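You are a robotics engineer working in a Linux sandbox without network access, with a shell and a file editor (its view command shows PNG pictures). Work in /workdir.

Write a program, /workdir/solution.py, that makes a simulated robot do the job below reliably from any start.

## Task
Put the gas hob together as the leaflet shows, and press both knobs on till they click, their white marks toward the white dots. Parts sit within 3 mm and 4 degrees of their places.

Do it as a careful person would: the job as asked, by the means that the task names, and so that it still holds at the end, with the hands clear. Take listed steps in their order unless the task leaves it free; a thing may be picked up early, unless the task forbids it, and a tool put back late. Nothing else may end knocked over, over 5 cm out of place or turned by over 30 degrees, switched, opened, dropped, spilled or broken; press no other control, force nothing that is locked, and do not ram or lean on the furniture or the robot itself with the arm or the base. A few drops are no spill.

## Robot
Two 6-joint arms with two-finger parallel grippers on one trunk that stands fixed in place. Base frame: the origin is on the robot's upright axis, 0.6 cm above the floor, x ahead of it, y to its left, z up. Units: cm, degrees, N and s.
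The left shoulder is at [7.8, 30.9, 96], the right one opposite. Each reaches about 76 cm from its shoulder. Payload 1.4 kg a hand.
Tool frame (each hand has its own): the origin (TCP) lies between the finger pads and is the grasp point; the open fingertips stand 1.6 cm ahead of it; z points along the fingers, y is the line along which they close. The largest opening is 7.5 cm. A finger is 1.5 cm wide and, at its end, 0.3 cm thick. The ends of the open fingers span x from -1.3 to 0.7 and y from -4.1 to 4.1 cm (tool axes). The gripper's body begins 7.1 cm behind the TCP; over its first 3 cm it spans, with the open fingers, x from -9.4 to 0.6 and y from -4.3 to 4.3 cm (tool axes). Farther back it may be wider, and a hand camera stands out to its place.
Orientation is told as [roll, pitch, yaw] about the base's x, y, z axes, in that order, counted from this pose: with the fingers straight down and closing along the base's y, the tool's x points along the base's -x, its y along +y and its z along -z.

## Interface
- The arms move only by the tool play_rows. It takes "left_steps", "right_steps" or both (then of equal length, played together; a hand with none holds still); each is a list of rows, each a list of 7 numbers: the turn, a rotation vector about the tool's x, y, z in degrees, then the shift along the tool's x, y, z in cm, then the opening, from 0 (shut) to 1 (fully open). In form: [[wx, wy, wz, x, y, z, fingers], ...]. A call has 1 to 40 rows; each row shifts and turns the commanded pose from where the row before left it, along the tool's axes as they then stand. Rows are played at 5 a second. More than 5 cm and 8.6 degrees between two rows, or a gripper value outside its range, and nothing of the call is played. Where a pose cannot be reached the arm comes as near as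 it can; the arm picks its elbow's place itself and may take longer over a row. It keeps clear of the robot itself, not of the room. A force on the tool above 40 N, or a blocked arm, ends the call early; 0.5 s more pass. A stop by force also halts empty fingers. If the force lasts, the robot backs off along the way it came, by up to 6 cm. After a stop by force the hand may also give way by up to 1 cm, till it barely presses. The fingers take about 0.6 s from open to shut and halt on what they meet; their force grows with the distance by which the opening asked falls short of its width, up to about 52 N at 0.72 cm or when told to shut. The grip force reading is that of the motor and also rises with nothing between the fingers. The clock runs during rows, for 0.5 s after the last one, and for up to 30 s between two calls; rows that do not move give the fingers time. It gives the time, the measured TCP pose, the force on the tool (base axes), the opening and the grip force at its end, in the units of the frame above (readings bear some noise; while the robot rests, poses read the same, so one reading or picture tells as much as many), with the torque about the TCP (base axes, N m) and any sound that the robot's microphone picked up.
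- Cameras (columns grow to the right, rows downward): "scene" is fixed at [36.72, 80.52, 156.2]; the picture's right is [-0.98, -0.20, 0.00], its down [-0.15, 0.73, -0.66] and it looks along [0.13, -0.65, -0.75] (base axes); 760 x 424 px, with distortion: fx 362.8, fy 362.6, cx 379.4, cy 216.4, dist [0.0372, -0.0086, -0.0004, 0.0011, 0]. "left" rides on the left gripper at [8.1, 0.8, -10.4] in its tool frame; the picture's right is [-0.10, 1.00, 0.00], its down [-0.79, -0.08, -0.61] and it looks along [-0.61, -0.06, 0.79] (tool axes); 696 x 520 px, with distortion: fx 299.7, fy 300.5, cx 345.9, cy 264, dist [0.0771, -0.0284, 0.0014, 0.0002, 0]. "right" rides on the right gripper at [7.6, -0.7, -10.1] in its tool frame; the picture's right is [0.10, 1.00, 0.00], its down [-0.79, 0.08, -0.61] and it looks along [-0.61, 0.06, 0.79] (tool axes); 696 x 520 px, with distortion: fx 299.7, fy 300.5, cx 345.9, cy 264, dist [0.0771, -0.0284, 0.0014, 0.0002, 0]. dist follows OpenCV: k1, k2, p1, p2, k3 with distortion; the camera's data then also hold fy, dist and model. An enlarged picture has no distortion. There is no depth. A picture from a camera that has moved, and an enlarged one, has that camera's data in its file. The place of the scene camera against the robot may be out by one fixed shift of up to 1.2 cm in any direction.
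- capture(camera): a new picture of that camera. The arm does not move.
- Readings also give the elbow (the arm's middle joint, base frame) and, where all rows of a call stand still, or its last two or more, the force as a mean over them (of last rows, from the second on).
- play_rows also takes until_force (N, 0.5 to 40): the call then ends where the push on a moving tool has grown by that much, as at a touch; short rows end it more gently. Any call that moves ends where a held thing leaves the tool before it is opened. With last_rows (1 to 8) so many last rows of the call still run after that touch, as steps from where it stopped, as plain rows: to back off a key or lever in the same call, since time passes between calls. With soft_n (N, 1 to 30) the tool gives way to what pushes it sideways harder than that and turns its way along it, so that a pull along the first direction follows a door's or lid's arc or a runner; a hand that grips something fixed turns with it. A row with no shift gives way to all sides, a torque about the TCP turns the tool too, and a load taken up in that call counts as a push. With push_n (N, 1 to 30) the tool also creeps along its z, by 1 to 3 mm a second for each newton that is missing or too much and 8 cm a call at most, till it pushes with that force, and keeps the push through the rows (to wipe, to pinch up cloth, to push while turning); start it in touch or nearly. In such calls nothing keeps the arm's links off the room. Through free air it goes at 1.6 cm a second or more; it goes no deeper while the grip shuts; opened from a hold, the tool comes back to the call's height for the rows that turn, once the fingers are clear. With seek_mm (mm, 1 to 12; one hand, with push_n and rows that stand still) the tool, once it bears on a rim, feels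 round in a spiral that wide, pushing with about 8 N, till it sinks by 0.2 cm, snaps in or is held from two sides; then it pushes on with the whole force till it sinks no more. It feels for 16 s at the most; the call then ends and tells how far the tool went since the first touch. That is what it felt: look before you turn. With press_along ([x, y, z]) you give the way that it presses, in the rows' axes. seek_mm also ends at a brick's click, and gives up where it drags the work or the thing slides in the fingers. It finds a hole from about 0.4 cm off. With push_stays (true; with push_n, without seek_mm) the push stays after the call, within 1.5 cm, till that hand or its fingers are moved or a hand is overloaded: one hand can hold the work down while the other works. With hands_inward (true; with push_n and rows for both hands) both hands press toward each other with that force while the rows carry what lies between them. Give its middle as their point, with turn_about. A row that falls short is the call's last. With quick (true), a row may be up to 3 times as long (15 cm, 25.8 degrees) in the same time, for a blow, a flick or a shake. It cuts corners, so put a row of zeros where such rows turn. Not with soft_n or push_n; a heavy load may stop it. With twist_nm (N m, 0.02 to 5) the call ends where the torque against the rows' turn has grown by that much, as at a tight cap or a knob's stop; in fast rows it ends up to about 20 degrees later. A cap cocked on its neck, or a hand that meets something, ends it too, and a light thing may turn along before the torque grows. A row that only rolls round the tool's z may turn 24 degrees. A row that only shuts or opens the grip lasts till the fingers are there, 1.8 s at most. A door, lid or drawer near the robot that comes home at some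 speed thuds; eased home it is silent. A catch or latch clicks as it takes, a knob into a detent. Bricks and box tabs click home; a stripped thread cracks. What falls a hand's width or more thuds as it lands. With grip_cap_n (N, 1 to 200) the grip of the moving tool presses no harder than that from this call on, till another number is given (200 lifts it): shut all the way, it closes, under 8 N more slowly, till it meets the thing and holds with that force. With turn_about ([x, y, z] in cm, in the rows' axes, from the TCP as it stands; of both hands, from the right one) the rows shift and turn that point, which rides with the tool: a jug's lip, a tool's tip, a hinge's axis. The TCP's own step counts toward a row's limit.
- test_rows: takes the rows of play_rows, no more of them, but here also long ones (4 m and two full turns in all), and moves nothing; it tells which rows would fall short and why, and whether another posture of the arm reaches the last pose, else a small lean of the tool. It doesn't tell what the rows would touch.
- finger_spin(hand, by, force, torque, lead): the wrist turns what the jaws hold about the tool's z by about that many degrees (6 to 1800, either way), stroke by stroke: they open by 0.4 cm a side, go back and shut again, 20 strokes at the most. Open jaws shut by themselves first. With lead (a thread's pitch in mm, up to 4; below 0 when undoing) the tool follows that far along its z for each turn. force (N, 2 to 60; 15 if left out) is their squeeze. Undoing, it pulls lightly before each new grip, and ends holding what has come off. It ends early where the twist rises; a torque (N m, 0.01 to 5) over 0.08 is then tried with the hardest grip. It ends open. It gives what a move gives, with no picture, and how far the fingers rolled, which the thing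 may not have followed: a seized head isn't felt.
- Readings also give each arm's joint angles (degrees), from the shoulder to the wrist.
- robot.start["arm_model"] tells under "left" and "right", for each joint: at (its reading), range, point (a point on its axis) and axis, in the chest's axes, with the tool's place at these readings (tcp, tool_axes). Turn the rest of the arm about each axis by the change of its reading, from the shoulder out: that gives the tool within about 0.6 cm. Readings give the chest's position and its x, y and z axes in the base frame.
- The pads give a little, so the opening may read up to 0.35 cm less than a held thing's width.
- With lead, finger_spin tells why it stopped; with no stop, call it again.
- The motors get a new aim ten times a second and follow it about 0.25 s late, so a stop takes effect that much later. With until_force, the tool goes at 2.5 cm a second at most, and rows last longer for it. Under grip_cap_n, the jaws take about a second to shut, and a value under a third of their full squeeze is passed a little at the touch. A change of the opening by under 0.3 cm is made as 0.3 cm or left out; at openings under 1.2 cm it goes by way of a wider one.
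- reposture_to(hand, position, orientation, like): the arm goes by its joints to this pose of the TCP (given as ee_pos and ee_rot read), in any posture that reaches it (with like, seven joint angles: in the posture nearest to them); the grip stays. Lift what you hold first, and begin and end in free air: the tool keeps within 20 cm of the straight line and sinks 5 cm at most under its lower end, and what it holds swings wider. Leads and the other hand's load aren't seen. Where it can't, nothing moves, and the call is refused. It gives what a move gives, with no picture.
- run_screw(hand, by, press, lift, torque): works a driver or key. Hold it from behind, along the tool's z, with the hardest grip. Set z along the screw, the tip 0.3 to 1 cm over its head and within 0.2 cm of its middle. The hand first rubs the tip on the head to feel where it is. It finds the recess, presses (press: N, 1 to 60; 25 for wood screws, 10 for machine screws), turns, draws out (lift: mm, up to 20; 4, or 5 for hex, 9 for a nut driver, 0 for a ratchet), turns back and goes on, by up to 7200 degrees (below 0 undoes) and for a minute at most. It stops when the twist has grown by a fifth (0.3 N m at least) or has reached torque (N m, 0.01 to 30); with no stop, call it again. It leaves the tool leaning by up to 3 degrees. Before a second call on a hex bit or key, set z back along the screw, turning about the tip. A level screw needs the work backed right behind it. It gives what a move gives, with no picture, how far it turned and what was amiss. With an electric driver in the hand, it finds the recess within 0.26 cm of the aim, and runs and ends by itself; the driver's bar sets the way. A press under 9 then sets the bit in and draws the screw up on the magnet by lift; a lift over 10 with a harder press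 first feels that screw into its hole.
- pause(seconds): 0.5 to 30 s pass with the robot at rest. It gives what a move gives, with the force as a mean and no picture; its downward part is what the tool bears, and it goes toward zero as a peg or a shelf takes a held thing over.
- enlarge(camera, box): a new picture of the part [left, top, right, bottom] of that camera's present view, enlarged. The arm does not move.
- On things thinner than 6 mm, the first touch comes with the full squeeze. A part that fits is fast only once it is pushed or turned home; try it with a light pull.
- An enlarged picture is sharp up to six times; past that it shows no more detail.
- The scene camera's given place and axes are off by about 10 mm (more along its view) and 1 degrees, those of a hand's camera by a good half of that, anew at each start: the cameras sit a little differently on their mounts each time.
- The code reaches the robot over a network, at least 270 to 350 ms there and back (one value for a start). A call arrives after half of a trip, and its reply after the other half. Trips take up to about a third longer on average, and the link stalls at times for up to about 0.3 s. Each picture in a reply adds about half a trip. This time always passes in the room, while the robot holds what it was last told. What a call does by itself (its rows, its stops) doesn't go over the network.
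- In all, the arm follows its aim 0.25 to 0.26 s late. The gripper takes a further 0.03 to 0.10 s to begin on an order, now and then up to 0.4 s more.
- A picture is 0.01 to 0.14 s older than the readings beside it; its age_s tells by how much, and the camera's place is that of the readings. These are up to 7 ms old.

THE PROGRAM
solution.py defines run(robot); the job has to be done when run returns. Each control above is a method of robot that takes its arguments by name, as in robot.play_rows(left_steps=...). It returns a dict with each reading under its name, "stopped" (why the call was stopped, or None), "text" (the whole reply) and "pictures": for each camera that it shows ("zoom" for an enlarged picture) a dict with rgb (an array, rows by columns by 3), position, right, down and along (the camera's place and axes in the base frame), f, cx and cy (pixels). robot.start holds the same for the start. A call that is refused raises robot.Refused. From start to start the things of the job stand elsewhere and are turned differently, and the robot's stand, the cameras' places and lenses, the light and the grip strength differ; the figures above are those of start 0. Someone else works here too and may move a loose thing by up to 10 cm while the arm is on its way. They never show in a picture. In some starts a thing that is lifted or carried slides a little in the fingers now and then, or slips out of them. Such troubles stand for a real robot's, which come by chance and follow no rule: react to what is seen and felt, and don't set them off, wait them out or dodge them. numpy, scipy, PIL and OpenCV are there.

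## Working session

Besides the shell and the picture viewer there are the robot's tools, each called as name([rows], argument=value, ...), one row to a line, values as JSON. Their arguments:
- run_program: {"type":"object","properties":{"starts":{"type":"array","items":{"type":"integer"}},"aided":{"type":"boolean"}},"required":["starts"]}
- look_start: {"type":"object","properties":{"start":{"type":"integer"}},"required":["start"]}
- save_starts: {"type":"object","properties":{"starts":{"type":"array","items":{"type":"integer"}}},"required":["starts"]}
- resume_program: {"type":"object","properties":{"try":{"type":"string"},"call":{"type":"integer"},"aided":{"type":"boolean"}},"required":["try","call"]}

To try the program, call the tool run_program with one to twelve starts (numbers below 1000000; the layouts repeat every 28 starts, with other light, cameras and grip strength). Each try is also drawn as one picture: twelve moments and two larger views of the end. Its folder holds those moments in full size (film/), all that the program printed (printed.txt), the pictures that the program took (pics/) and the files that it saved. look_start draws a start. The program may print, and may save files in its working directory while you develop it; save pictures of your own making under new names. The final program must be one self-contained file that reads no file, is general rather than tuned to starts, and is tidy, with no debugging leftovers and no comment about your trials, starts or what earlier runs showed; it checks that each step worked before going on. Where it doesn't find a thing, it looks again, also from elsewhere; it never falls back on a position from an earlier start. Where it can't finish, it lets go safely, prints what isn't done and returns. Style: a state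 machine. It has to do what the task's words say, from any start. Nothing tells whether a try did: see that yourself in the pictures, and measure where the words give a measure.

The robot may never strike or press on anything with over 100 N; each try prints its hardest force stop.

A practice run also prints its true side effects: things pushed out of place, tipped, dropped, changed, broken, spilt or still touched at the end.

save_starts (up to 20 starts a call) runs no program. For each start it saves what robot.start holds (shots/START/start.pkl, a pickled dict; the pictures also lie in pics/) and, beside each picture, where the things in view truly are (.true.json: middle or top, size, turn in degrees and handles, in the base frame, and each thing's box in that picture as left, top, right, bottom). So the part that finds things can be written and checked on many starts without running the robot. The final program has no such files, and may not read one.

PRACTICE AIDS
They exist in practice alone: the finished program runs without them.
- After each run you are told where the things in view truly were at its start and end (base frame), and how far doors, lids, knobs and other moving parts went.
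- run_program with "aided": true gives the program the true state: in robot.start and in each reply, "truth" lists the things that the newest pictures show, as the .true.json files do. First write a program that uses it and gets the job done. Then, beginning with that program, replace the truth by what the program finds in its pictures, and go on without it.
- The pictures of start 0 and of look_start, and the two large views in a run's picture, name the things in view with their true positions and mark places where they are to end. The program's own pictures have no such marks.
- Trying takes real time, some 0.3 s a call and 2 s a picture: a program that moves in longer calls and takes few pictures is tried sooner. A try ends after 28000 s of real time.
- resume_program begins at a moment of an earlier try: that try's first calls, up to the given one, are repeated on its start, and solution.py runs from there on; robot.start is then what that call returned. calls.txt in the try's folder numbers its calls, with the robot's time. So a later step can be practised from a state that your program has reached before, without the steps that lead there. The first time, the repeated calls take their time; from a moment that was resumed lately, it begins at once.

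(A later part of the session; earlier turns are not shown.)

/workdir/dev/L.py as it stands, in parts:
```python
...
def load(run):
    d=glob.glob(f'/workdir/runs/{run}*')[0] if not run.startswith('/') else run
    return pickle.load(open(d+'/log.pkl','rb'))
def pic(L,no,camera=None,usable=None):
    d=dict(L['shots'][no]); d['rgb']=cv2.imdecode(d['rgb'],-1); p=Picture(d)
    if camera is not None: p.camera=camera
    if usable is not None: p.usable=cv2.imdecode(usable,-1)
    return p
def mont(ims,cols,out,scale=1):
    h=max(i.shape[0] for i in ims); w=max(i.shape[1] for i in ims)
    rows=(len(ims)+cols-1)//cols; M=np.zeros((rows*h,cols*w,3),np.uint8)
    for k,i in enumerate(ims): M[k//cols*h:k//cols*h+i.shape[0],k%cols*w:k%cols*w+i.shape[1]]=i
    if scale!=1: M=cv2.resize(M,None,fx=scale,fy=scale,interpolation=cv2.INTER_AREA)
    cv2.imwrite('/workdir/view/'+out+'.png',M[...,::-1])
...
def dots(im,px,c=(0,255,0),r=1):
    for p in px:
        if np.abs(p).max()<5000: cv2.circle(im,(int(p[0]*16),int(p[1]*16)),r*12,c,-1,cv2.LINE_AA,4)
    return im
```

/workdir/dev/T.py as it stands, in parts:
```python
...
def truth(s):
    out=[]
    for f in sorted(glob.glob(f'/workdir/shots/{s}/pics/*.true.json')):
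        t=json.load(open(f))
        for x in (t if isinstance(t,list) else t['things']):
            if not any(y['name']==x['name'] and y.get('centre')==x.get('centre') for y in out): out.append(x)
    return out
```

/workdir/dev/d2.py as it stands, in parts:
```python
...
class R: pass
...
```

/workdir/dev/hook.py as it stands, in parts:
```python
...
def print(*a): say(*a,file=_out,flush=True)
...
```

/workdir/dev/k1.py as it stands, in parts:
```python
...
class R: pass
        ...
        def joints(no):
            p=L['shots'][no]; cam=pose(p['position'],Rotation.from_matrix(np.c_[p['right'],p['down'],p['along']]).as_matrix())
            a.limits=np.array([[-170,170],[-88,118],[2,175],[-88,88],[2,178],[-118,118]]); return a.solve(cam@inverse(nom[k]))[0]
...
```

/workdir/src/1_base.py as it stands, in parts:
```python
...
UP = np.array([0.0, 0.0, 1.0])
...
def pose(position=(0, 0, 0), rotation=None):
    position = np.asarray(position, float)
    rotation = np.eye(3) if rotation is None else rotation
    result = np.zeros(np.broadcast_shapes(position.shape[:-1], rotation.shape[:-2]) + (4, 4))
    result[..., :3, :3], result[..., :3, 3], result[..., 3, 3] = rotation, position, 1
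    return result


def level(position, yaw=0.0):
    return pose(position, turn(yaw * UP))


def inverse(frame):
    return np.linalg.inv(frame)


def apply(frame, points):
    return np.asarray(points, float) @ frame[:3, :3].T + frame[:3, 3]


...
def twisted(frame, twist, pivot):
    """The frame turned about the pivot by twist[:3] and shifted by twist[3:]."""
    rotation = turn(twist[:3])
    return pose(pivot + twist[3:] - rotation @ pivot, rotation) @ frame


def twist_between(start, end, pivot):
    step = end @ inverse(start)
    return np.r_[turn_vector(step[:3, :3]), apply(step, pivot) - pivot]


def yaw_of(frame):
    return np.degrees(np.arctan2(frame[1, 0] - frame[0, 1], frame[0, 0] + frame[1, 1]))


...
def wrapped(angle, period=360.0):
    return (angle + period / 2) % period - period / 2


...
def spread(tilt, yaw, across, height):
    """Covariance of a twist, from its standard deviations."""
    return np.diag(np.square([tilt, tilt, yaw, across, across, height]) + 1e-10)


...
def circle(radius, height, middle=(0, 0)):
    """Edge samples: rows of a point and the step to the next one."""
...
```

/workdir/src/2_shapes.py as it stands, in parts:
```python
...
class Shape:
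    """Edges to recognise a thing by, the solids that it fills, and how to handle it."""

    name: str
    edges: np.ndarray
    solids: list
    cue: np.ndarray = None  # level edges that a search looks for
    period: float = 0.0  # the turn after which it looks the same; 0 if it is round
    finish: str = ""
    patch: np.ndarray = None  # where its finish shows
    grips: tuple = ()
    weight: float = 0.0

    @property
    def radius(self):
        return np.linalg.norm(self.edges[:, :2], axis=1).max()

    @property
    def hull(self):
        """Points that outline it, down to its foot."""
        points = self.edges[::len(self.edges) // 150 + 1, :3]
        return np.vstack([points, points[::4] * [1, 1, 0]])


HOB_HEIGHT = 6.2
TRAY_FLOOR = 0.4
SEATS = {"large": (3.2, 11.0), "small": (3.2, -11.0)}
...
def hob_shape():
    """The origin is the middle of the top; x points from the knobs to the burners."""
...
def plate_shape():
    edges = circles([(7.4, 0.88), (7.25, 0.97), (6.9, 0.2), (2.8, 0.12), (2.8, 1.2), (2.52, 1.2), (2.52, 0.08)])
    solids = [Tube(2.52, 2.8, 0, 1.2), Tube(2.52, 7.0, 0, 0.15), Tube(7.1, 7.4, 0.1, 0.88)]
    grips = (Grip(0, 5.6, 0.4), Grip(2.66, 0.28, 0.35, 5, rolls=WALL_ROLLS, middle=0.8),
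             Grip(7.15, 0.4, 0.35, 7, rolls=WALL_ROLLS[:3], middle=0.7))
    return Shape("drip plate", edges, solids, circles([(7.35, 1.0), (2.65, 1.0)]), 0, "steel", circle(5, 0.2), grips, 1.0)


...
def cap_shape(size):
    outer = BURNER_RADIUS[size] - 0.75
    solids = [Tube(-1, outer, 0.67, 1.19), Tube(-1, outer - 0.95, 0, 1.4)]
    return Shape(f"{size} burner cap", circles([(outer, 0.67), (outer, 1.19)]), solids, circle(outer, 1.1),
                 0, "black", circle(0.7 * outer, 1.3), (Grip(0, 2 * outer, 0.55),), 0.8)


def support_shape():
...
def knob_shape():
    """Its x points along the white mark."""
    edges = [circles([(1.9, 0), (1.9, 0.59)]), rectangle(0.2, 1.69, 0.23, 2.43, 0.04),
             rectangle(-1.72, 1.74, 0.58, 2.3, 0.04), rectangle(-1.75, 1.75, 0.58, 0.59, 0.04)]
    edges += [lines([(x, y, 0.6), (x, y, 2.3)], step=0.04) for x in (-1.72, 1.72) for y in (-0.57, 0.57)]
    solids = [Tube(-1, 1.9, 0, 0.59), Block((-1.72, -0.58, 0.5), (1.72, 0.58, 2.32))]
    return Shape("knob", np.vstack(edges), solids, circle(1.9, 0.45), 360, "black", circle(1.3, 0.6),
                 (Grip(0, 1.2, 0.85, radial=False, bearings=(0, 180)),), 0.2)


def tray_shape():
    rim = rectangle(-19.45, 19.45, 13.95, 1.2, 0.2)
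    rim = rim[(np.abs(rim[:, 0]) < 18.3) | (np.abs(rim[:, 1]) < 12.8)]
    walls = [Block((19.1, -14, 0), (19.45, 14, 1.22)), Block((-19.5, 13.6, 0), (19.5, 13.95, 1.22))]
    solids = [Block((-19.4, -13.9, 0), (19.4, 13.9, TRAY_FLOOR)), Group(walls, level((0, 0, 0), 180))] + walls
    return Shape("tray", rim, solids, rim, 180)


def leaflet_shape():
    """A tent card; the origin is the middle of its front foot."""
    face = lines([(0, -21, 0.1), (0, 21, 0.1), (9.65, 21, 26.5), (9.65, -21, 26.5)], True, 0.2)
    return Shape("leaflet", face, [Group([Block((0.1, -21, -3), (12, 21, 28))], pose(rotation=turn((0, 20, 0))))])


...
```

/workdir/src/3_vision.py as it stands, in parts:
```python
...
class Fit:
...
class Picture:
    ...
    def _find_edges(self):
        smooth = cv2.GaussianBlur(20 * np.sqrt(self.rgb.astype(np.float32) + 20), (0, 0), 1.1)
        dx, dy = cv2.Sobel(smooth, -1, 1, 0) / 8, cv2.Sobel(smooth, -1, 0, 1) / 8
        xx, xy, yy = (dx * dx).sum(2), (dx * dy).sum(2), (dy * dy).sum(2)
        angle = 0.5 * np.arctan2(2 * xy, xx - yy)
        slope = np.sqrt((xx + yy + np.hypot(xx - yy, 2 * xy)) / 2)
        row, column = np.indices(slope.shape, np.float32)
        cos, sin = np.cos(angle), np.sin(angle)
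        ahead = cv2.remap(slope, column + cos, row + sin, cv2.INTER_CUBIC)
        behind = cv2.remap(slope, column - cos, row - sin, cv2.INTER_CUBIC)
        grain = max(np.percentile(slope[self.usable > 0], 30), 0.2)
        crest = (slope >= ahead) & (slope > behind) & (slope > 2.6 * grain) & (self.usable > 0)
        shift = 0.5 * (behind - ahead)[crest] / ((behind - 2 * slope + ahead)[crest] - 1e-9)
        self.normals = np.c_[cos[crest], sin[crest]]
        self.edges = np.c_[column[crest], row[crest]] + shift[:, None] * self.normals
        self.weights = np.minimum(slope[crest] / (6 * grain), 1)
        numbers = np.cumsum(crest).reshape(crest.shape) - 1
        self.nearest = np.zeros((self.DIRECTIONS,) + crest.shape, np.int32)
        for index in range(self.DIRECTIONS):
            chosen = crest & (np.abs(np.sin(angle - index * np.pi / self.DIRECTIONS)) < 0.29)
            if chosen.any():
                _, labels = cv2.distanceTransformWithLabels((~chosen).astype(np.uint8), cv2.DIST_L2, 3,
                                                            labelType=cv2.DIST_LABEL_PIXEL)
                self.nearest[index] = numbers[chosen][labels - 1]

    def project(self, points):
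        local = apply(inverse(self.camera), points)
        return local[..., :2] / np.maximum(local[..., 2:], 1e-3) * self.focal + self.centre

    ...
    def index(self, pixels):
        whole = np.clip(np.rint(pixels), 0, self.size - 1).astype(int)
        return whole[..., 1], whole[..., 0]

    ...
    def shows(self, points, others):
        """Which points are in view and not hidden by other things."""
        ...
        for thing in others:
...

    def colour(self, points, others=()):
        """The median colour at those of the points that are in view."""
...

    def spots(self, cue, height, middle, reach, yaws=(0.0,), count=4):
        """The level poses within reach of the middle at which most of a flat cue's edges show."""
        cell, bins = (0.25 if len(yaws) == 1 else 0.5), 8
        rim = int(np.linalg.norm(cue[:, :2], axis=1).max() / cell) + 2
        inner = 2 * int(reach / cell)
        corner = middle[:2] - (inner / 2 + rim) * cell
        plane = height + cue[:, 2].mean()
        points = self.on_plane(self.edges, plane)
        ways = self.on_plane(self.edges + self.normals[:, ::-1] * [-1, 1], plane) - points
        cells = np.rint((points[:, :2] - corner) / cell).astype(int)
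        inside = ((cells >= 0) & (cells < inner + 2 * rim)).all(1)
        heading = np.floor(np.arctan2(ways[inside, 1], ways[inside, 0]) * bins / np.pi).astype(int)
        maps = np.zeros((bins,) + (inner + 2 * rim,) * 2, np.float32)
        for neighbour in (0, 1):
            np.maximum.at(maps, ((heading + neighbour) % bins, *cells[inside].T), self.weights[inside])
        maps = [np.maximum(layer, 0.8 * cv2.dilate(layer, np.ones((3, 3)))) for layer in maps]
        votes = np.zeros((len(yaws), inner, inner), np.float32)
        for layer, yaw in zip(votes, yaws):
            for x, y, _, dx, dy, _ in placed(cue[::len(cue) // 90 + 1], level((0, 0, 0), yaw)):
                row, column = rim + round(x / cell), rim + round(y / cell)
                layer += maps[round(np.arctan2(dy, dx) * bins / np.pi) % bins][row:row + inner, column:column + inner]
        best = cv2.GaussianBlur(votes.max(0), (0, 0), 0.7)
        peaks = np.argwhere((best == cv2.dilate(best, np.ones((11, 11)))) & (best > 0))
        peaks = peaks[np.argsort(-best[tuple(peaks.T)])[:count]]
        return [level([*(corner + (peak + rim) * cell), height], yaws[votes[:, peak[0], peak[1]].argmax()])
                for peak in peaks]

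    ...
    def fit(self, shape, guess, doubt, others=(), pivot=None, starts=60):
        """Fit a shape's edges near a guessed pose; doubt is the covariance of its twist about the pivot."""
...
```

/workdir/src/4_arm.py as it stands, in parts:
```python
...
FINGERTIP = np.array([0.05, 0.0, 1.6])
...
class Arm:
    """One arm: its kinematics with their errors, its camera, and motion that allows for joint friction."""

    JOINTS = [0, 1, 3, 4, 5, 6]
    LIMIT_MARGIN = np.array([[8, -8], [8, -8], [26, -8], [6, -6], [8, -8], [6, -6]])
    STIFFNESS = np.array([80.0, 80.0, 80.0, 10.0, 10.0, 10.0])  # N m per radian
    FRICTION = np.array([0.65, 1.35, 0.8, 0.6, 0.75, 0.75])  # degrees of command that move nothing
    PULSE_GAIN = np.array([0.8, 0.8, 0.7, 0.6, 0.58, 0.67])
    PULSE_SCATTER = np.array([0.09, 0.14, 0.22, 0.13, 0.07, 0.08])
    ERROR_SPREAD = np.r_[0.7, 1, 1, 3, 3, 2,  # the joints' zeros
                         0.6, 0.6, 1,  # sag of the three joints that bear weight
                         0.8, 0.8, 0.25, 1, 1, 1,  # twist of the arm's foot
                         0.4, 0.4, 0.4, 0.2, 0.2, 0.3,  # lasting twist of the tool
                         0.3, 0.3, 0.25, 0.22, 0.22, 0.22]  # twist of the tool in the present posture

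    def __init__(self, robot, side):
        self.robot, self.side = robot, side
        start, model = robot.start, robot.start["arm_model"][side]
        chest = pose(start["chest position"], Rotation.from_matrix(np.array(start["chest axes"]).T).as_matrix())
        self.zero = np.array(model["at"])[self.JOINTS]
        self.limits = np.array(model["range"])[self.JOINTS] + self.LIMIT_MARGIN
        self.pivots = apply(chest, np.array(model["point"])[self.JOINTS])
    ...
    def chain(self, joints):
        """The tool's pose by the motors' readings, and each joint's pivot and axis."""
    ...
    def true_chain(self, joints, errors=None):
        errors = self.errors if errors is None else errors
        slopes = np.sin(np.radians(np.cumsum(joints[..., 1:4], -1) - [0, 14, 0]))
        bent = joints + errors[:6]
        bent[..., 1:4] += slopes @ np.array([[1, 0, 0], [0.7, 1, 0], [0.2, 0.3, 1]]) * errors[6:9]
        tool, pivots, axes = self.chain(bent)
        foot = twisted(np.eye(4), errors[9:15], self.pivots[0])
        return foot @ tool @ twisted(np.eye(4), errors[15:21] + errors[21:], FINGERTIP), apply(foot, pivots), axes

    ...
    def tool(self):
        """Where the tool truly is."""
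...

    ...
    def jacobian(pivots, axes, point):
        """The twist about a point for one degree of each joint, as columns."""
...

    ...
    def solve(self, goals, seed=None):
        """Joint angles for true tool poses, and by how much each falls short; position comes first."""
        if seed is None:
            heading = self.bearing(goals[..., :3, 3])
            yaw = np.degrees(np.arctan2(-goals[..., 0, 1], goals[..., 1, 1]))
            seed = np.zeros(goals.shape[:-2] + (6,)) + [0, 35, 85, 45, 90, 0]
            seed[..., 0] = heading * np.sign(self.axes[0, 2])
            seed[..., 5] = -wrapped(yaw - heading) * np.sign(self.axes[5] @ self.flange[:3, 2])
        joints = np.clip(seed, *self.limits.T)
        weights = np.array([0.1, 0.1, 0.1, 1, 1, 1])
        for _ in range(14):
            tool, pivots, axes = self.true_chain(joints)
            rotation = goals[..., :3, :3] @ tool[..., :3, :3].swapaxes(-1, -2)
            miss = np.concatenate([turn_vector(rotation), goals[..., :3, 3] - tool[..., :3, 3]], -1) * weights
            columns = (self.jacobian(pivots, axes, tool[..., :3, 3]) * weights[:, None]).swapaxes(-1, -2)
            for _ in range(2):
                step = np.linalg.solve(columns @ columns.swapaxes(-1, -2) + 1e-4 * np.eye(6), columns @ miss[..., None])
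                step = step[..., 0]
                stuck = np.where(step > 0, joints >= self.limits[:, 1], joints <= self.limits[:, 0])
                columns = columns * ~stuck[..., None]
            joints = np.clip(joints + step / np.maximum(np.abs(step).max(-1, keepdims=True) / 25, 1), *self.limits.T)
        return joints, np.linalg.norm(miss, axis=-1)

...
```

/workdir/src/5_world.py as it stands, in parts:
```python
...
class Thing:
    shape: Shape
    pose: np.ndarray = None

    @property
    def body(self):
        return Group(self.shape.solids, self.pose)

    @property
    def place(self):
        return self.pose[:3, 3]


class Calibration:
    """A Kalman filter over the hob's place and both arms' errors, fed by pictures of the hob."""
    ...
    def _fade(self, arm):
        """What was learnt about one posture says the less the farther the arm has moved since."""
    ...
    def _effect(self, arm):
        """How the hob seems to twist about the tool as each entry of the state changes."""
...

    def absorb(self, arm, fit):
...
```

```bash
cd /workdir && cat > dev/d5.py <<'E'
exec(open('/workdir/dev/d2.py').read().split("if __name__")[0])
D=pickle.load(open('/workdir/dev/sights.pkl','rb'))
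base=Arm.ERROR_SPREAD.copy(); tc=Arm.true_chain
ST={s:pickle.load(open(f'/workdir/shots/{s}/start.pkl','rb')) for s in {k[0] for k in D}}
def test(name,chain,sp):
    Arm.true_chain=chain; Arm.ERROR_SPREAD=sp; E=[]
    for s in ST:
        r=R(); r.start=ST[s]; arms=[Arm(r,x) for x in('left','right')]; hob=Thing(None); cal=None
        for a in arms:
            e=[]
            for i,(q,seen,cov,_) in enumerate(D[s,a.side][:9]):
                a.joints=q
                if cal is None: h=a.tool@seen; hob.pose=level(h[:3,3],yaw_of(h)); cal=Calibration(hob,arms)
                cal._fade(a); b=inverse(hob.pose)@a.tool; t=twist_between(b,inverse(seen),b[:3,3]); e.append((np.linalg.norm(t[:3]),np.linalg.norm(t[3:5]),abs(t[5])))
                ef=cal._effect(a); ex=ef@cal.doubt@ef.T
                cal.absorb(a,Fit(a.tool@seen,1,inverse(inverse(cov)+inverse(ex)),400))
            E.append(e)
    E=np.array(E); print(name); print(np.sqrt((E**2).mean(0))[2:].T, E[:,3:].max((0,1)))
test('base',tc,base)
def grad(self,joints,errors=None):
    errors=self.errors if errors is None else errors
    t,p,ax=tc(self,joints,np.r_[errors[:21],errors[-6:]])
    return pose((joints[...,:4]-[0,35,75,55])/30@errors[21:33].reshape(4,3))@t,p,ax
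test('grad',grad,np.r_[base[:21],np.full(12,.25),base[21:]])
def aff(self,joints,errors=None):
    errors=self.errors if errors is None else errors
    t,p,ax=tc(self,joints,np.r_[errors[:21],errors[-6:]])
    return pose((t[...,:3,3]-[45,0,90])/20@errors[21:30].reshape(3,3))@t,p,ax
test('aff',aff,np.r_[base[:21],np.full(9,.4),base[21:]])
b=base.copy(); b[15:18]=2.5; b[3:6]=1.5; test('toolrot',tc,b)
b=base.copy(); b[15:18]=2.5; b[3:6]=1.5; b[9:11]=1.5; b[18:21]=.5; b[6:9]=1.5; test('wide',tc,b)
E
time python3 dev/d5.py
```

```text
base
[[0.31 0.41 0.39 0.34 0.42 0.42 0.34]
 [0.21 0.46 0.33 0.23 0.21 0.4  0.21]
 [0.11 0.12 0.09 0.09 0.15 0.2  0.08]] [1.22 1.35 0.59]
grad
[[0.33 0.45 0.37 0.35 0.44 0.42 0.33]
 [0.19 0.41 0.14 0.26 0.23 0.32 0.23]
 [0.11 0.15 0.05 0.08 0.15 0.21 0.12]] [1.24 1.1  0.59]
aff
[[0.32 0.46 0.39 0.34 0.43 0.43 0.32]
 [0.18 0.55 0.32 0.25 0.25 0.36 0.21]
 [0.13 0.14 0.08 0.1  0.16 0.22 0.08]] [1.21 1.6  0.61]
toolrot
[[0.58 0.41 0.44 0.34 0.41 0.42 0.33]
 [0.24 0.54 0.36 0.25 0.23 0.42 0.22]
 [0.11 0.12 0.1  0.09 0.14 0.2  0.08]] [1.22 1.53 0.57]
wide
[[0.57 0.43 0.44 0.35 0.33 0.41 0.32]
 [0.3  0.67 0.4  0.28 0.22 0.43 0.21]
 [0.12 0.13 0.09 0.1  0.14 0.21 0.08]] [1.21 1.78 0.6 ]
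real	0m27.833s
user	0m27.721s
sys	0m1.154s
```

```bash
cd /workdir && cat > dev/d6.py <<'E'
exec(open('/workdir/dev/d5.py').read().split("test('base'")[0])
def mk(n,damp):
  def ch(self,joints,errors=None):
    errors=self.errors if errors is None else errors
    t,p,ax=self.chain(joints); J=self.jacobian(p,ax,t[...,:3,3])[...,3:,:]
    A=J[...,:n]; c=np.zeros(6); c[:n]=A.T@np.linalg.solve(A@A.T+damp*np.eye(3),errors[21:24]+J@errors[24:30]+t[:3,:3]@errors[30:33])
    return tc(self,joints+c,np.r_[errors[:21],errors[-6:]])
  return ch
for n,damp,a,b,c in((3,1e-3,1,.01,.01),(3,1e-3,.01,2,.01),(3,1e-3,.01,.01,1),(6,1e-3,1,2,1)):
    test(str((n,damp,a,b,c)),mk(n,damp),np.r_[base[:21],[a]*3,[b]*6,[c]*3,base[21:]])
b=base.copy(); b[:3]=2,2.5,2.5; test('zeros',tc,b)
b=base.copy(); b[:3]=2,2.5,2.5; b[12:15]=3; test('zeros+foot',tc,b)
E
time python3 dev/d6.py
```

```text
(3, 0.001, 1, 0.01, 0.01)
[[0.33 0.5  0.35 0.35 0.43 0.41 0.3 ]
 [0.21 0.45 0.32 0.24 0.21 0.4  0.19]
 [0.1  0.15 0.09 0.12 0.16 0.19 0.12]] [0.99 1.33 0.54]
(3, 0.001, 0.01, 2, 0.01)
[[0.33 0.52 0.37 0.34 0.39 0.37 0.31]
 [0.22 0.56 0.33 0.22 0.23 0.37 0.19]
 [0.11 0.14 0.11 0.1  0.15 0.19 0.12]] [1.06 1.6  0.56]
(3, 0.001, 0.01, 0.01, 1)
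[[0.66 0.46 0.42 0.32 0.43 0.38 0.29]
 [0.46 0.41 0.37 0.23 0.19 0.39 0.2 ]
 [0.11 0.19 0.1  0.09 0.16 0.2  0.13]] [1.09 1.33 0.57]
(6, 0.001, 1, 2, 1)
[[0.78 0.62 0.45 0.34 0.55 0.4  0.29]
 [0.48 0.52 0.33 0.24 0.21 0.39 0.16]
 [0.11 0.17 0.07 0.15 0.17 0.19 0.12]] [1.18 1.53 0.52]
zeros
[[0.33 0.46 0.38 0.35 0.42 0.42 0.36]
 [0.21 0.56 0.32 0.23 0.23 0.39 0.2 ]
 [0.11 0.12 0.09 0.09 0.15 0.19 0.08]] [1.23 1.64 0.58]
zeros+foot
[[0.34 0.47 0.38 0.35 0.42 0.42 0.36]
 [0.22 0.59 0.33 0.23 0.23 0.4  0.2 ]
 [0.12 0.12 0.09 0.09 0.15 0.19 0.08]] [1.23 1.7  0.58]
real	0m44.413s
user	0m44.008s
sys	0m1.547s
```

```bash
cd /workdir && python3 - <<'E'
p='src/4_arm.py'; s=open(p).read()
s=s.replace("""                         0.3, 0.3, 0.25, 0.22""","""                         [0.25] * 12,  # drift of the tool's place with each of the first four joints
                         0.3, 0.3, 0.25, 0.22""")
s=s.replace("""        return foot @ tool @ twisted(np.eye(4), errors[15:21] + errors[21:], FINGERTIP), apply(foot, pivots), axes""",
"""        drift = pose((joints[..., :4] - self.EASY_POSTURE[:4]) / 30 @ errors[21:33].reshape(4, 3))
        tool = drift @ foot @ tool @ twisted(np.eye(4), errors[15:21] + errors[33:], FINGERTIP)
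        return tool, apply(foot, pivots), axes""")
s=s.replace("+ [0, 35, 85, 45, 90, 0]","+ self.EASY_POSTURE")
s=s.replace("""    LIMIT_MARGIN =""","""    EASY_POSTURE = np.array([0, 35, 80, 50, 90, 0])
    LIMIT_MARGIN =""")
open(p,'w').write(s)
E
cat > dev/d7.py <<'E'
exec(open('/workdir/dev/L.py').read())
sys.path.insert(0,'/workdir/dev'); from T import truth
A=pickle.load(open('/workdir/dev/views.pkl','rb'))
SH=[support_shape(),plate_shape()]+[f(z) for f in(ring_shape,base_shape,cap_shape) for z in SEATS]+[knob_shape()]
hob=Thing(hob_shape(),np.eye(4)); rows=[]
for s in A:
    L=load(f'012_start{s}'); tr=truth(s); t=tr[0]; T=level(t['centre'][:2]+[t['foot_top_z'][0]+6.2],t['yaw']+90)@pose((-1,0,0))
    for n,k,no,cam,us in A[s]:
        if n!='wide': continue
        p=pic(L,no,cam,us); sg=1-2*k
        for sh in SH:
            for g in p.spots(sh.cue,-5.9,np.array([4,38*sg]),28,count=3):
                fits=[p.fit(sh,g@level((0,0,0),y),spread(.7,15 if sh.period else 0,.3,.3),[hob],starts=30) for y in ({0:[0],90:[0,30,60],360:[0,45,90,135]}[sh.period])]
                f=max(fits,key=lambda f:f.score)
                near=min(tr[1:],key=lambda x:np.linalg.norm(apply(inverse(T),x['centre'])[:2]-f.pose[:2,3])+99*('tray' in x['name']))
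                c=apply(inverse(T),near['centre'][:2]+[near['foot_top_z'][0]]); d=f.pose[:3,3]-c
                share=p.shows(apply(f.pose,sh.cue[:,:3]),[hob]).mean()
                col=p.colour(apply(f.pose,sh.patch[:,:3]))
                rows.append((sh.name,sh.name in near['name'] and np.linalg.norm(d[:2])<2,f.score,f.samples,share,col,d,near['name'],s,no,np.linalg.norm(f.pose[:3,3]-cam[:3,3])))
pickle.dump(rows,open('/workdir/dev/rows.pkl','wb'))
for sh in SH:
    T_=[r for r in rows if r[0]==sh.name and r[1] and r[4]>.6]; F=sorted([r for r in rows if r[0]==sh.name and not r[1] and r[4]>.6],key=lambda r:-r[2])
    C=np.array([r[5] for r in T_]); print(sh.name,len(T_),'score',np.percentile([r[2] for r in T_],[0,10,50,100]),'dz',np.percentile([r[6][2] for r in T_],[0,50,100]),'G',np.percentile(C[:,1],[0,50,100]),'B/R',np.percentile(C[:,2]/C[:,0],[0,100]))
    print('     ',[(round(float(r[2]),2),r[7][:16],round(float(np.linalg.norm(r[6][:2])),1)) for r in F[:7]])
E
time python3 dev/d7.py
```

```text
pan support 20 score [0.67 0.7  0.75 0.81] dz [-0.36 -0.06  0.07] G [32.  49.5 71. ] B/R [0.65 1.04]
      [(0.42, 'drip plate', 0.6), (0.39, 'drip plate', 1.3), (0.38, 'drip plate', 1.1), (0.37, 'drip plate', 0.9), (0.35, 'drip plate', 0.9), (0.35, 'drip plate', 0.9), (0.34, 'drip plate', 0.6)]
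drip plate 26 score [0.55 0.64 0.7  0.75] dz [-0.53 -0.09  0.4 ] G [ 61.  102.5 142. ] B/R [0.6  0.91]
      [(0.39, 'pan support', 0.2), (0.39, 'pan support', 0.7), (0.38, 'pan support', 0.4), (0.38, 'pan support', 0.6), (0.38, 'pan support', 0.5), (0.38, 'pan support', 0.2), (0.37, 'pan support', 0.5)]
large flame ring 19 score [0.71 0.73 0.75 0.78] dz [-0.2  -0.08  0.11] G [ 96.  127.  196.5] B/R [0.21 0.3 ]
      [(0.59, 'large burner bas', 0.9), (0.58, 'large burner bas', 0.9), (0.56, 'large burner bas', 0.8), (0.56, 'large burner bas', 1.0), (0.55, 'large burner bas', 0.9), (0.53, 'large burner bas', 0.9), (0.5, 'large burner bas', 0.5)]
small flame ring 19 score [0.64 0.66 0.73 0.8 ] dz [-0.28 -0.12  0.09] G [ 87. 129. 198.] B/R [0.2  0.32]
      [(0.56, 'small burner bas', 1.1), (0.56, 'large burner bas', 0.4), (0.56, 'small burner bas', 0.1), (0.55, 'small burner bas', 0.2), (0.55, 'small burner bas', 0.8), (0.55, 'small burner bas', 0.3), (0.55, 'small burner bas', 0.2)]
large burner base 19 score [0.54 0.56 0.66 0.75] dz [-0.09  0.18  0.76] G [ 95. 127. 155.] B/R [0.74 0.95]
      [(0.52, 'large flame ring', 1.0), (0.52, 'large flame ring', 0.7), (0.51, 'large flame ring', 1.0), (0.5, 'large flame ring', 1.0), (0.5, 'large flame ring', 1.0), (0.49, 'large flame ring', 0.7), (0.48, 'large flame ring', 0.5)]
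small burner base 19 score [0.55 0.6  0.65 0.75] dz [-0.03  0.14  0.57] G [ 97. 132. 173.] B/R [0.71 0.87]
      [(0.56, 'drip plate', 0.9), (0.54, 'drip plate', 1.6), (0.52, 'large burner cap', 0.4), (0.51, 'large burner bas', 0.9), (0.49, 'large burner cap', 0.8), (0.49, 'large burner cap', 0.5), (0.49, 'drip plate', 1.8)]
large burner cap 10 score [0.68 0.72 0.77 0.84] dz [-0.18 -0.08  0.03] G [54. 63. 84.] B/R [0.79 1.04]
      [(0.83, 'small flame ring', 0.3), (0.78, 'small flame ring', 0.6), (0.77, 'small burner bas', 1.4), (0.76, 'small flame ring', 0.5), (0.75, 'small flame ring', 0.3), (0.72, 'small flame ring', 0.4), (0.72, 'small burner bas', 1.8)]
small burner cap 10 score [0.56 0.58 0.62 0.73] dz [-0.19 -0.08  0.05] G [50.   62.25 85.5 ] B/R [0.71 0.92]
      [(0.78, 'large flame ring', 0.6), (0.77, 'large flame ring', 0.1), (0.7, 'large flame ring', 0.8), (0.7, 'large flame ring', 0.5), (0.69, 'large flame ring', 0.7), (0.67, 'large flame ring', 0.7), (0.66, 'large flame ring', 0.5)]
knob 20 score [0.56 0.57 0.64 0.72] dz [-0.15 -0.08  0.04] G [ 64.   92.5 154. ] B/R [0.75 1.09]
      [(0.46, 'small burner bas', 2.3), (0.44, 'small burner bas', 1.8), (0.43, 'small burner bas', 2.1), (0.43, 'large flame ring', 0.4), (0.43, 'small burner bas', 1.9), (0.43, 'small burner bas', 1.8), (0.41, 'small burner cap', 0.4)]
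real	1m18.513s
user	1m18.099s
sys	0m0.233s
```

```bash
cd /workdir && python3 - <<'E'
p='src/3_vision.py'; s=open(p).read()
s=s.replace('''    def spots(self''','''    def clutter(self, points):
        """The length of the sharp edges inside an outline, as a share of that outline's."""
        outline = cv2.convexHull(np.clip(self.project(points), -9000, 9000).astype(np.int32))
        inside = cv2.fillConvexPoly(np.zeros_like(self.usable), outline, 1) * self.usable
        return (inside[self.index(self.edges)] * (self.weights == 1)).sum() / (cv2.arcLength(outline, True) + 1)

    def spots(self''')
open(p,'w').write(s)
p='src/5_world.py'; s=open(p).read()
s=s.replace('''    pose: np.ndarray = None

''','''    pose: np.ndarray = None
    sure: bool = False  # whether the last look at its place showed it there

''')
s+='''

def mark_contrast(picture, frame):
    """How much brighter a knob's bar is at the end where the white mark should be."""
    ends = [picture.colour(apply(frame, np.outer(np.linspace(0.6, 1.4, 5), (way, 0, 0)) + 2.38 * UP)) for way in (1, -1)]
    return 1.0 if any(end is None for end in ends) else ends[0].sum() / ends[1].sum()


def finish_matches(picture, shape, frame):
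    """Whether a fitted thing's surface looks as it should."""
    if not shape.finish:
        return True
    patch = apply(frame, shape.patch[:, :3])
    colour = picture.colour(patch)
    if colour is None:
        return False
    if shape.finish == "brass":
        return colour[2] < 0.5 * colour[0]
    return (colour[2] > 0.42 * colour[0] and colour[1] > 0.62 * colour[0]
            and (shape.finish != "plain" or picture.clutter(patch) < 0.35)
            and (shape.finish != "marked" or mark_contrast(picture, frame) > 1.1))


class World:
    """The hob, the loose parts, and the trays and the leaflet that stand in the way."""

    SIGHT_RANGE = 48.0

    def __init__(self, shapes):
        self.hob = Thing(hob_shape())
        self.leaflet = Thing(leaflet_shape())
        self.trays = [Thing(shape) for shape in [tray_shape()] * 2]
        self.loose = sorted((Thing(shape) for shape in shapes), key=lambda part: -len(part.shape.edges))

    @property
    def table(self):
        return self.hob.place[2] - HOB_HEIGHT

    def things(self, *without):
        return [thing for thing in [self.hob, self.leaflet] + self.trays + self.loose
                if thing.pose is not None and thing not in without]

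    def blockers(self, *without):
        """The things that may hide others."""
        return [thing for thing in self.things(*self.trays, *without) if thing.sure]

    def distance(self, points, *without):
        return np.min([points[..., 2] - self.table] + [thing.body.distance(points) for thing in self.things(*without)], 0)

    def in_view(self, picture, thing, frame):
        share = picture.shows(apply(frame, thing.shape.cue[:, :3]), self.blockers(thing)).mean()
        near = np.linalg.norm(frame[:3, 3] - picture.camera[:3, 3]) < self.SIGHT_RANGE
        return near and share > (0.45 if thing in self.trays else 0.65)

    def refit(self, picture, thing, tilt, shift):
        """Fit a thing near its known pose; tells whether it is there."""
        doubt = spread(tilt, 2 * bool(thing.shape.period), shift, min(shift, 0.4))
        fit = picture.fit(thing.shape, thing.pose, doubt, self.blockers(thing))
        thing.sure = fit.score >= thing.shape.enough
        if thing.sure:
            thing.pose = fit.pose
        return thing.sure

    def scan(self, picture, middle, reach):
        """Check the things that a picture should show, then seek the missing ones around a point."""
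        for thing in self.loose + self.trays:
            if thing.pose is not None and self.in_view(picture, thing, thing.pose):
                thing.sure = self.refit(picture, thing, 0.7, 0.3) and finish_matches(picture, thing.shape, thing.pose)
        for _ in range(2):
            for thing in self.loose + self.trays:
                if not thing.sure:
                    self._seek(picture, thing, middle, reach)
            break

    def _seek(self, picture, thing, middle, reach):
        shape, others = thing.shape, self.blockers(thing)
        if thing in self.trays:
            guesses = picture.spots(shape.cue, self.table, middle, reach, np.arange(0.0, 180, 2), 2)
        else:
            guesses = [spot @ level((0, 0, 0), yaw) for height in (self.table + TRAY_FLOOR / 2, self.hob.place[2])
                       for spot in picture.spots(shape.cue, height, middle, reach)
                       if self._has_room(thing, spot) for yaw in np.arange(0, shape.period or 1, 30)]
        doubt = spread(0.7, 10 * bool(shape.period), 0.3, 0.3)
        fits = [picture.fit(shape, guess, doubt, others, starts=30) for guess in guesses
                if self.in_view(picture, thing, guess)]
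        fits = [fit for fit in fits if fit.score >= shape.enough + 0.05 and finish_matches(picture, shape, fit.pose)]
        if fits:
            thing.pose, thing.sure = max(fits, key=lambda fit: fit.score).pose, True

    def _has_room(self, part, frame):
        """Whether a part could lie there: on the table or on the hob, and not inside another part."""
        x, y, z = apply(inverse(self.hob.pose), frame[:3, 3])
        if (abs(x) < 13.5 and abs(y) < 22) != (z > -HOB_HEIGHT / 2):
            return False
        return all(np.linalg.norm(other.place[:2] - frame[:2, 3]) > min(other.shape.radius, 3) + min(part.shape.radius, 3) - 1
                   for other in self.loose if other.sure and other is not part)

    def find_leaflet(self, picture):
        guesses = [self.hob.pose @ level((x, y, -HOB_HEIGHT)) for x in (20, 25, 30) for y in (-9, -3, 3, 9)]
        fits = [picture.fit(self.leaflet.shape, guess, spread(0.7, 6, 2, 0.3), [self.hob], starts=150) for guess in guesses]
        best = max(fits, key=lambda fit: fit.score * (fit.samples > 150))
        if best.score >= self.leaflet.shape.enough:
            self.leaflet.pose, self.leaflet.sure = best.pose, True
        return best
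'''
open(p,'w').write(s)
p='src/2_shapes.py'; s=open(p).read()
s=s.replace("    weight: float = 0.0\n","    weight: float = 0.0\n    enough: float = 0.45  # the share of its edges that a picture has to bear out\n")
s=s.replace('''0, "black", circle(0.7 * outer, 1.3)''','''0, "plain", circle(0.7 * outer, 1.3)''').replace('''360, "black", circle(1.3''','''360, "marked", circle(1.3''')
open(p,'w').write(s)
E
cat > dev/d8.py <<'E'
exec(open('/workdir/dev/L.py').read())
sys.path.insert(0,'/workdir/dev'); from T import truth
import time
A=pickle.load(open('/workdir/dev/views.pkl','rb'))
SH=[support_shape(),plate_shape(),knob_shape()]*2+[f(z) for f in(ring_shape,base_shape,cap_shape) for z in SEATS]
ims=[];LF={}
for s in A:
    L=load(f'012_start{s}'); tr=truth(s); t=tr[0]; T=level(t['centre'][:2]+[t['foot_top_z'][0]+6.2],t['yaw']+90)@pose((-1,0,0))
    w=World(SH); w.hob.pose=np.eye(4); w.hob.sure=True; t0=time.time()
    for n,k,no,cam,us in A[s]:
        p=pic(L,no,cam,us); sg=1-2*k
        if n=='wide': w.scan(p,np.array([4,38*sg]),28)
        if n=='leaf':
            f=w.find_leaflet(p); print('  leaf',round(f.score,2),f.samples,f.pose[:3,3],round(yaw_of(f.pose),1),end='')
            if k==0: ims.append(dots(p.rgb.copy(),p.project(apply(f.pose,w.leaflet.shape.edges[::3,:3]))))
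    print('\n',s,round(time.time()-t0),end=' ')
    for th in w.loose+w.trays:
        if not th.sure: print('MISSING',th.shape.name,th.pose is None,end='; ')
        if th.pose is None: continue
        x=min([x for x in tr if th.shape.name in x['name']],key=lambda x:np.linalg.norm(apply(inverse(T),x['centre'])[:2]-th.place[:2]))
        d=np.linalg.norm(apply(inverse(T),x['centre'])[:2]-th.place[:2]); dy=wrapped(x['yaw']-t['yaw']-yaw_of(th.pose),th.shape.period) if th.shape.period else 0
        if d>1 or abs(dy)>4: print(th.shape.name,round(d,1),round(dy),end='; ')
    print()
mont(ims[:6],3,'a',0.6); print([x.shape.name for x in w.loose])
E
time python3 dev/d8.py
```

```text
  leaf 0.68 264 [26.11  3.49 -5.9 ] -2.2  leaf 0.81 240 [25.32  4.37 -5.99] -2.1
 0 11 MISSING small burner cap True; 
  leaf 0.67 270 [26.3   1.05 -5.97] -3.6  leaf 0.83 247 [25.31  1.95 -5.92] -3.4
 4 13 knob 0.5 8; 
  leaf 0.66 286 [24.17  0.36 -6.  ] -1.4  leaf 0.83 256 [23.51  1.01 -5.94] -3.9
 8 11 MISSING small burner cap True; Traceback (most recent call last):
  File "/workdir/dev/d8.py", line 20, in <module>
    x=min([x for x in tr if th.shape.name in x['name']],key=lambda x:np.linalg.norm(apply(inverse(T),x['centre'])[:2]-th.place[:2]))
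ValueError: min() iterable argument is empty

real	0m35.360s
user	0m35.557s
sys	0m0.112s
```

View /workdir/view/a.png

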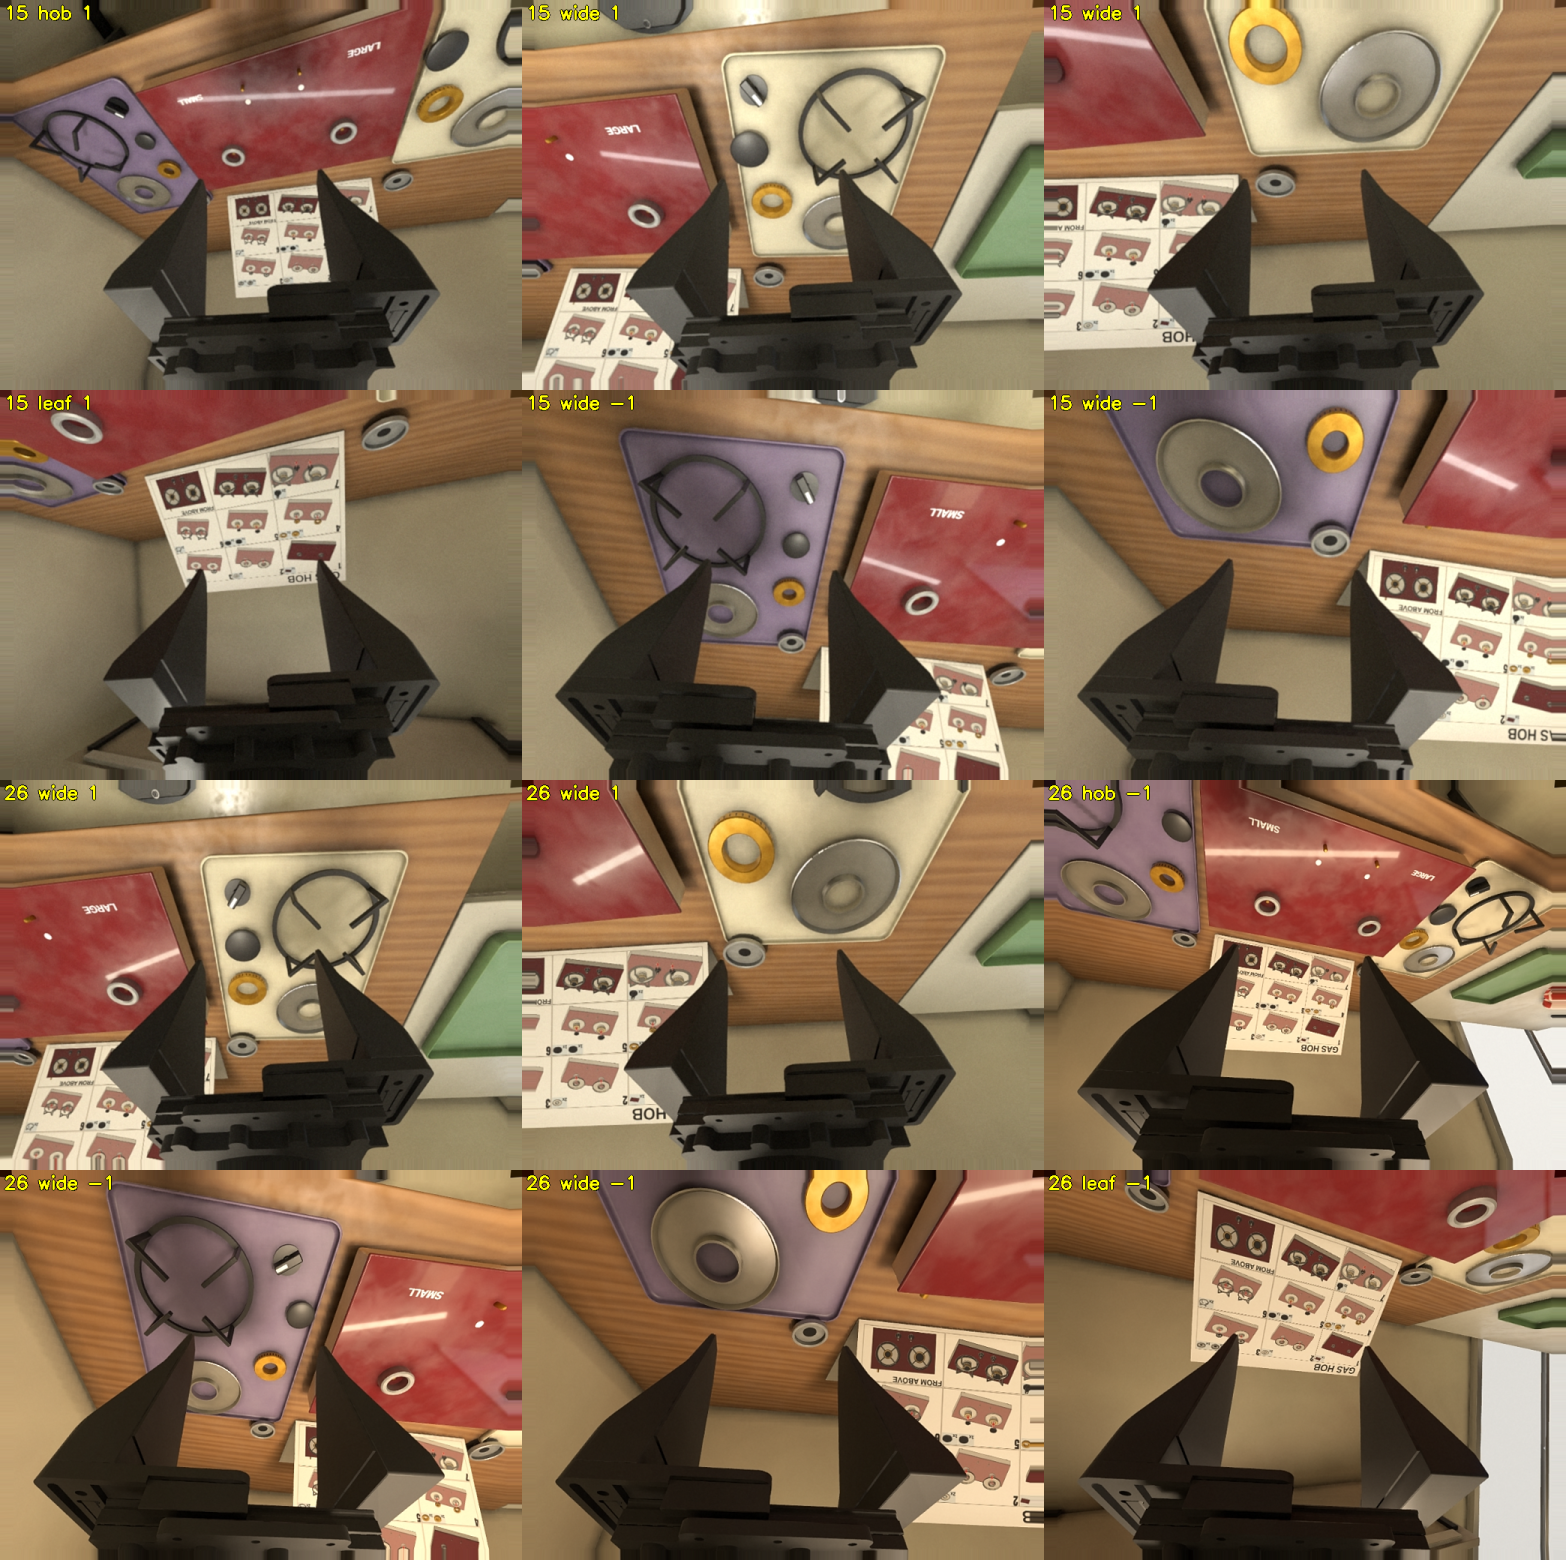

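```bash
cd /workdir && python3 - <<'E'
p='dev/d8.py'; s=open(p).read()
s=s.replace("if th.pose is None: continue","if th.pose is None or not [x for x in tr if th.shape.name in x['name']]: continue")
s=s.replace("ims=[];LF={}","""ims=[];LF={}
_fm=finish_matches
def finish_matches(p,sh,fr):
    r=_fm(p,sh,fr)
    if sh.finish=='plain': print('   ',sh.name[:5],r,fr[:2,3],round(p.clutter(apply(fr,sh.patch[:,:3])),2),end='')
    return r""")
open(p,'w').write(s)
E
time python3 dev/d8.py
```

```text
    large True [-1.3  29.46] 0.09  leaf 0.68 264 [26.11  3.49 -5.9 ] -2.2    small False [ -3.84 -27.02] 0.4  leaf 0.81 240 [25.32  4.37 -5.99] -2.1
 0 11 MISSING small burner cap True; 
    large True [-2.74 29.74] 0.0  leaf 0.67 270 [26.3   1.05 -5.97] -3.6    small True [ -1.75 -28.58] 0.27  leaf 0.83 247 [25.31  1.95 -5.92] -3.4
 4 12 knob 0.5 8; 
    large True [-1.35 29.47] 0.03  leaf 0.66 286 [24.17  0.36 -6.  ] -1.4    small False [  0.96 -27.21] 0.6  leaf 0.83 256 [23.51  1.01 -5.94] -3.9
 8 11 MISSING small burner cap True; 
    large True [-0.22 29.56] 0.22  leaf 0.77 269 [23.57 -3.34 -5.87] -1.1    small False [ -1.29 -30.05] 0.37  leaf 0.7 277 [24.52 -2.28 -5.89] -1.5
 13 10 knob 0.3 -5; MISSING small burner cap True; 
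    large True [-0.25 30.27] 0.27  leaf 0.72 266 [24.27 -1.21 -5.87] -2.7    small False [ -2.46 -28.47] 0.38  leaf 0.74 273 [25.89 -1.42 -5.92] -1.2
 14 11 large burner base 1.0 0; MISSING small burner cap True; 
    large True [-3.54 28.11] 0.02  leaf 0.68 258 [25.8  -0.71 -5.88] -4.3    small True [ -1.63 -30.77] 0.26  leaf 0.79 264 [25.84 -0.4  -5.86] -5.0
 15 10 knob 0.0 -8; 
    large True [-1.3  29.42] 0.28  leaf 0.72 283 [23.45 -0.15 -5.79] 0.3    small False [ -2.7  -28.26] 0.36  leaf 0.74 260 [25.16 -0.19 -5.93] 1.5
 21 10 knob 0.4 -5; MISSING small burner cap True; 
    large True [ 0.25 30.05] 0.06  leaf 0.85 235 [27.64 -0.31 -5.86] 3.5    small False [  3.27 -26.06] 0.52  leaf 0.71 249 [27.65 -0.18 -5.86] 3.3
 22 10 MISSING small burner cap True; 
  leaf 0.66 277 [23.21  0.14 -5.94] -6.3    large False [  2.71 -11.32] 1.04    small True [ -6.75 -30.91] 0.28    large False [ 25.66 -27.77] 1.1  leaf 0.83 271 [23.23  0.93 -5.94] -6.3
 24 9 small burner base 65.4 0; MISSING large burner cap True; 
    large True [ 0.01 30.42] 0.03  leaf 0.72 266 [23.91 -0.96 -5.86] -1.6    small False [ -3.32 -26.93] 0.6  leaf 0.75 260 [25.35 -1.1  -5.94] -0.5
 26 9 MISSING small burner cap True; 
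['pan support', 'pan support', 'drip plate', 'drip plate', 'large burner base', 'large flame ring', 'small burner base', 'knob', 'knob', 'small flame ring', 'large burner cap', 'small burner cap']
real	1m42.734s
user	1m43.162s
sys	0m0.168s
```

```bash
cd /workdir && python3 - <<'E'
p='src/3_vision.py'; s=open(p).read()
s=s.replace("        self.weights = np.minimum(slope[crest] / (6 * grain), 1)","        self.slopes = slope[crest]\n        self.weights = np.minimum(self.slopes / (6 * grain), 1)")
s=s.replace("(self.weights == 1)).sum()","self.slopes ** 2).sum()").replace("The length of the sharp edges inside an outline, as a share of that outline's.","How strong the edges inside an outline are, for that outline's length.")
open(p,'w').write(s)
E
cat > dev/d9.py <<'E'
exec(open('/workdir/dev/L.py').read())
sys.path.insert(0,'/workdir/dev'); from T import truth
A=pickle.load(open('/workdir/dev/views.pkl','rb'))
SH=[f(z) for f in(base_shape,cap_shape) for z in SEATS]
hob=Thing(hob_shape(),np.eye(4)); rows={}
for s in A:
    L=load(f'012_start{s}'); tr=truth(s); t=tr[0]; T=level(t['centre'][:2]+[t['foot_top_z'][0]+6.2],t['yaw']+90)@pose((-1,0,0))
    for n,k,no,cam,us in A[s]:
        if n!='wide': continue
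        p=pic(L,no,cam,us); sg=1-2*k
        for sh in SH:
            for g in p.spots(sh.cue,-5.9,np.array([4,38*sg]),28,count=4):
                f=p.fit(sh,g,spread(.7,0,.3,.3),[hob],starts=30)
                near=min(tr[1:],key=lambda x:np.linalg.norm(apply(inverse(T),x['centre'])[:2]-f.pose[:2,3])+99*('tray' in x['name']))
                if f.score<.45 or p.shows(apply(f.pose,sh.cue[:,:3]),[hob]).mean()<.65: continue
                if 'cap' in sh.name: v=p.clutter(apply(f.pose,sh.patch[:,:3]))
                else:
                    a=p.colour(apply(f.pose,sh.patch[:,:3])); b=p.colour(apply(f.pose,circle(.5,1.6)[:,:3])); v=-1 if b is None else a.sum()/b.sum()
                rows.setdefault((sh.name,near['name']),[]).append(v)
for k in sorted(rows): print(k,len(rows[k]),np.percentile(rows[k],[0,20,50,80,100]))
E
time python3 dev/d9.py
```

```text
('large burner base', 'large burner base') 19 [2.79 3.5  3.67 3.75 3.9 ]
('large burner base', 'large flame ring') 10 [0.62 0.63 0.65 0.66 0.69]
('large burner base', 'small burner base') 1 [2.22 2.22 2.22 2.22 2.22]
('large burner cap', 'drip plate') 23 [ 16.28  38.73  54.8  103.17 536.91]
('large burner cap', 'large burner base') 16 [ 804.9   925.95 1077.67 1190.43 1610.81]
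('large burner cap', 'large burner cap') 10 [13.82 24.1  26.95 35.43 42.63]
('large burner cap', 'large flame ring') 12 [252.76 272.47 328.78 454.74 679.18]
('large burner cap', 'small burner base') 19 [ 916.36 1148.23 1410.6  1652.43 2110.81]
('large burner cap', 'small flame ring') 19 [ 409.94  540.16  727.96  942.57 1721.59]
('small burner base', 'drip plate') 7 [0.7  0.73 0.8  1.11 1.42]
('small burner base', 'large burner base') 5 [0.94 1.27 1.65 1.85 2.02]
('small burner base', 'large burner cap') 8 [0.58 0.58 0.61 0.62 0.64]
('small burner base', 'small burner base') 19 [3.43 3.64 3.79 4.05 4.37]
('small burner base', 'small flame ring') 8 [1.07 1.1  1.17 1.26 1.31]
('small burner cap', 'drip plate') 19 [  0.73   4.34   8.58  15.22 306.94]
('small burner cap', 'gas knob') 10 [1227.02 1473.85 1749.75 2213.66 2611.35]
('small burner cap', 'large burner base') 3 [347.92 367.39 396.59 641.05 804.03]
('small burner cap', 'large burner cap') 5 [ 32.52  41.32  55.49 105.19 135.47]
('small burner cap', 'large flame ring') 20 [139.38 188.99 272.16 333.33 392.88]
('small burner cap', 'small burner base') 17 [ 696.96 1009.73 1172.94 1529.44 1976.64]
('small burner cap', 'small burner cap') 10 [24.98 30.5  37.91 46.62 55.57]
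('small burner cap', 'small flame ring') 1 [493.84 493.84 493.84 493.84 493.84]
real	0m20.796s
user	0m21.126s
sys	0m0.144s
```

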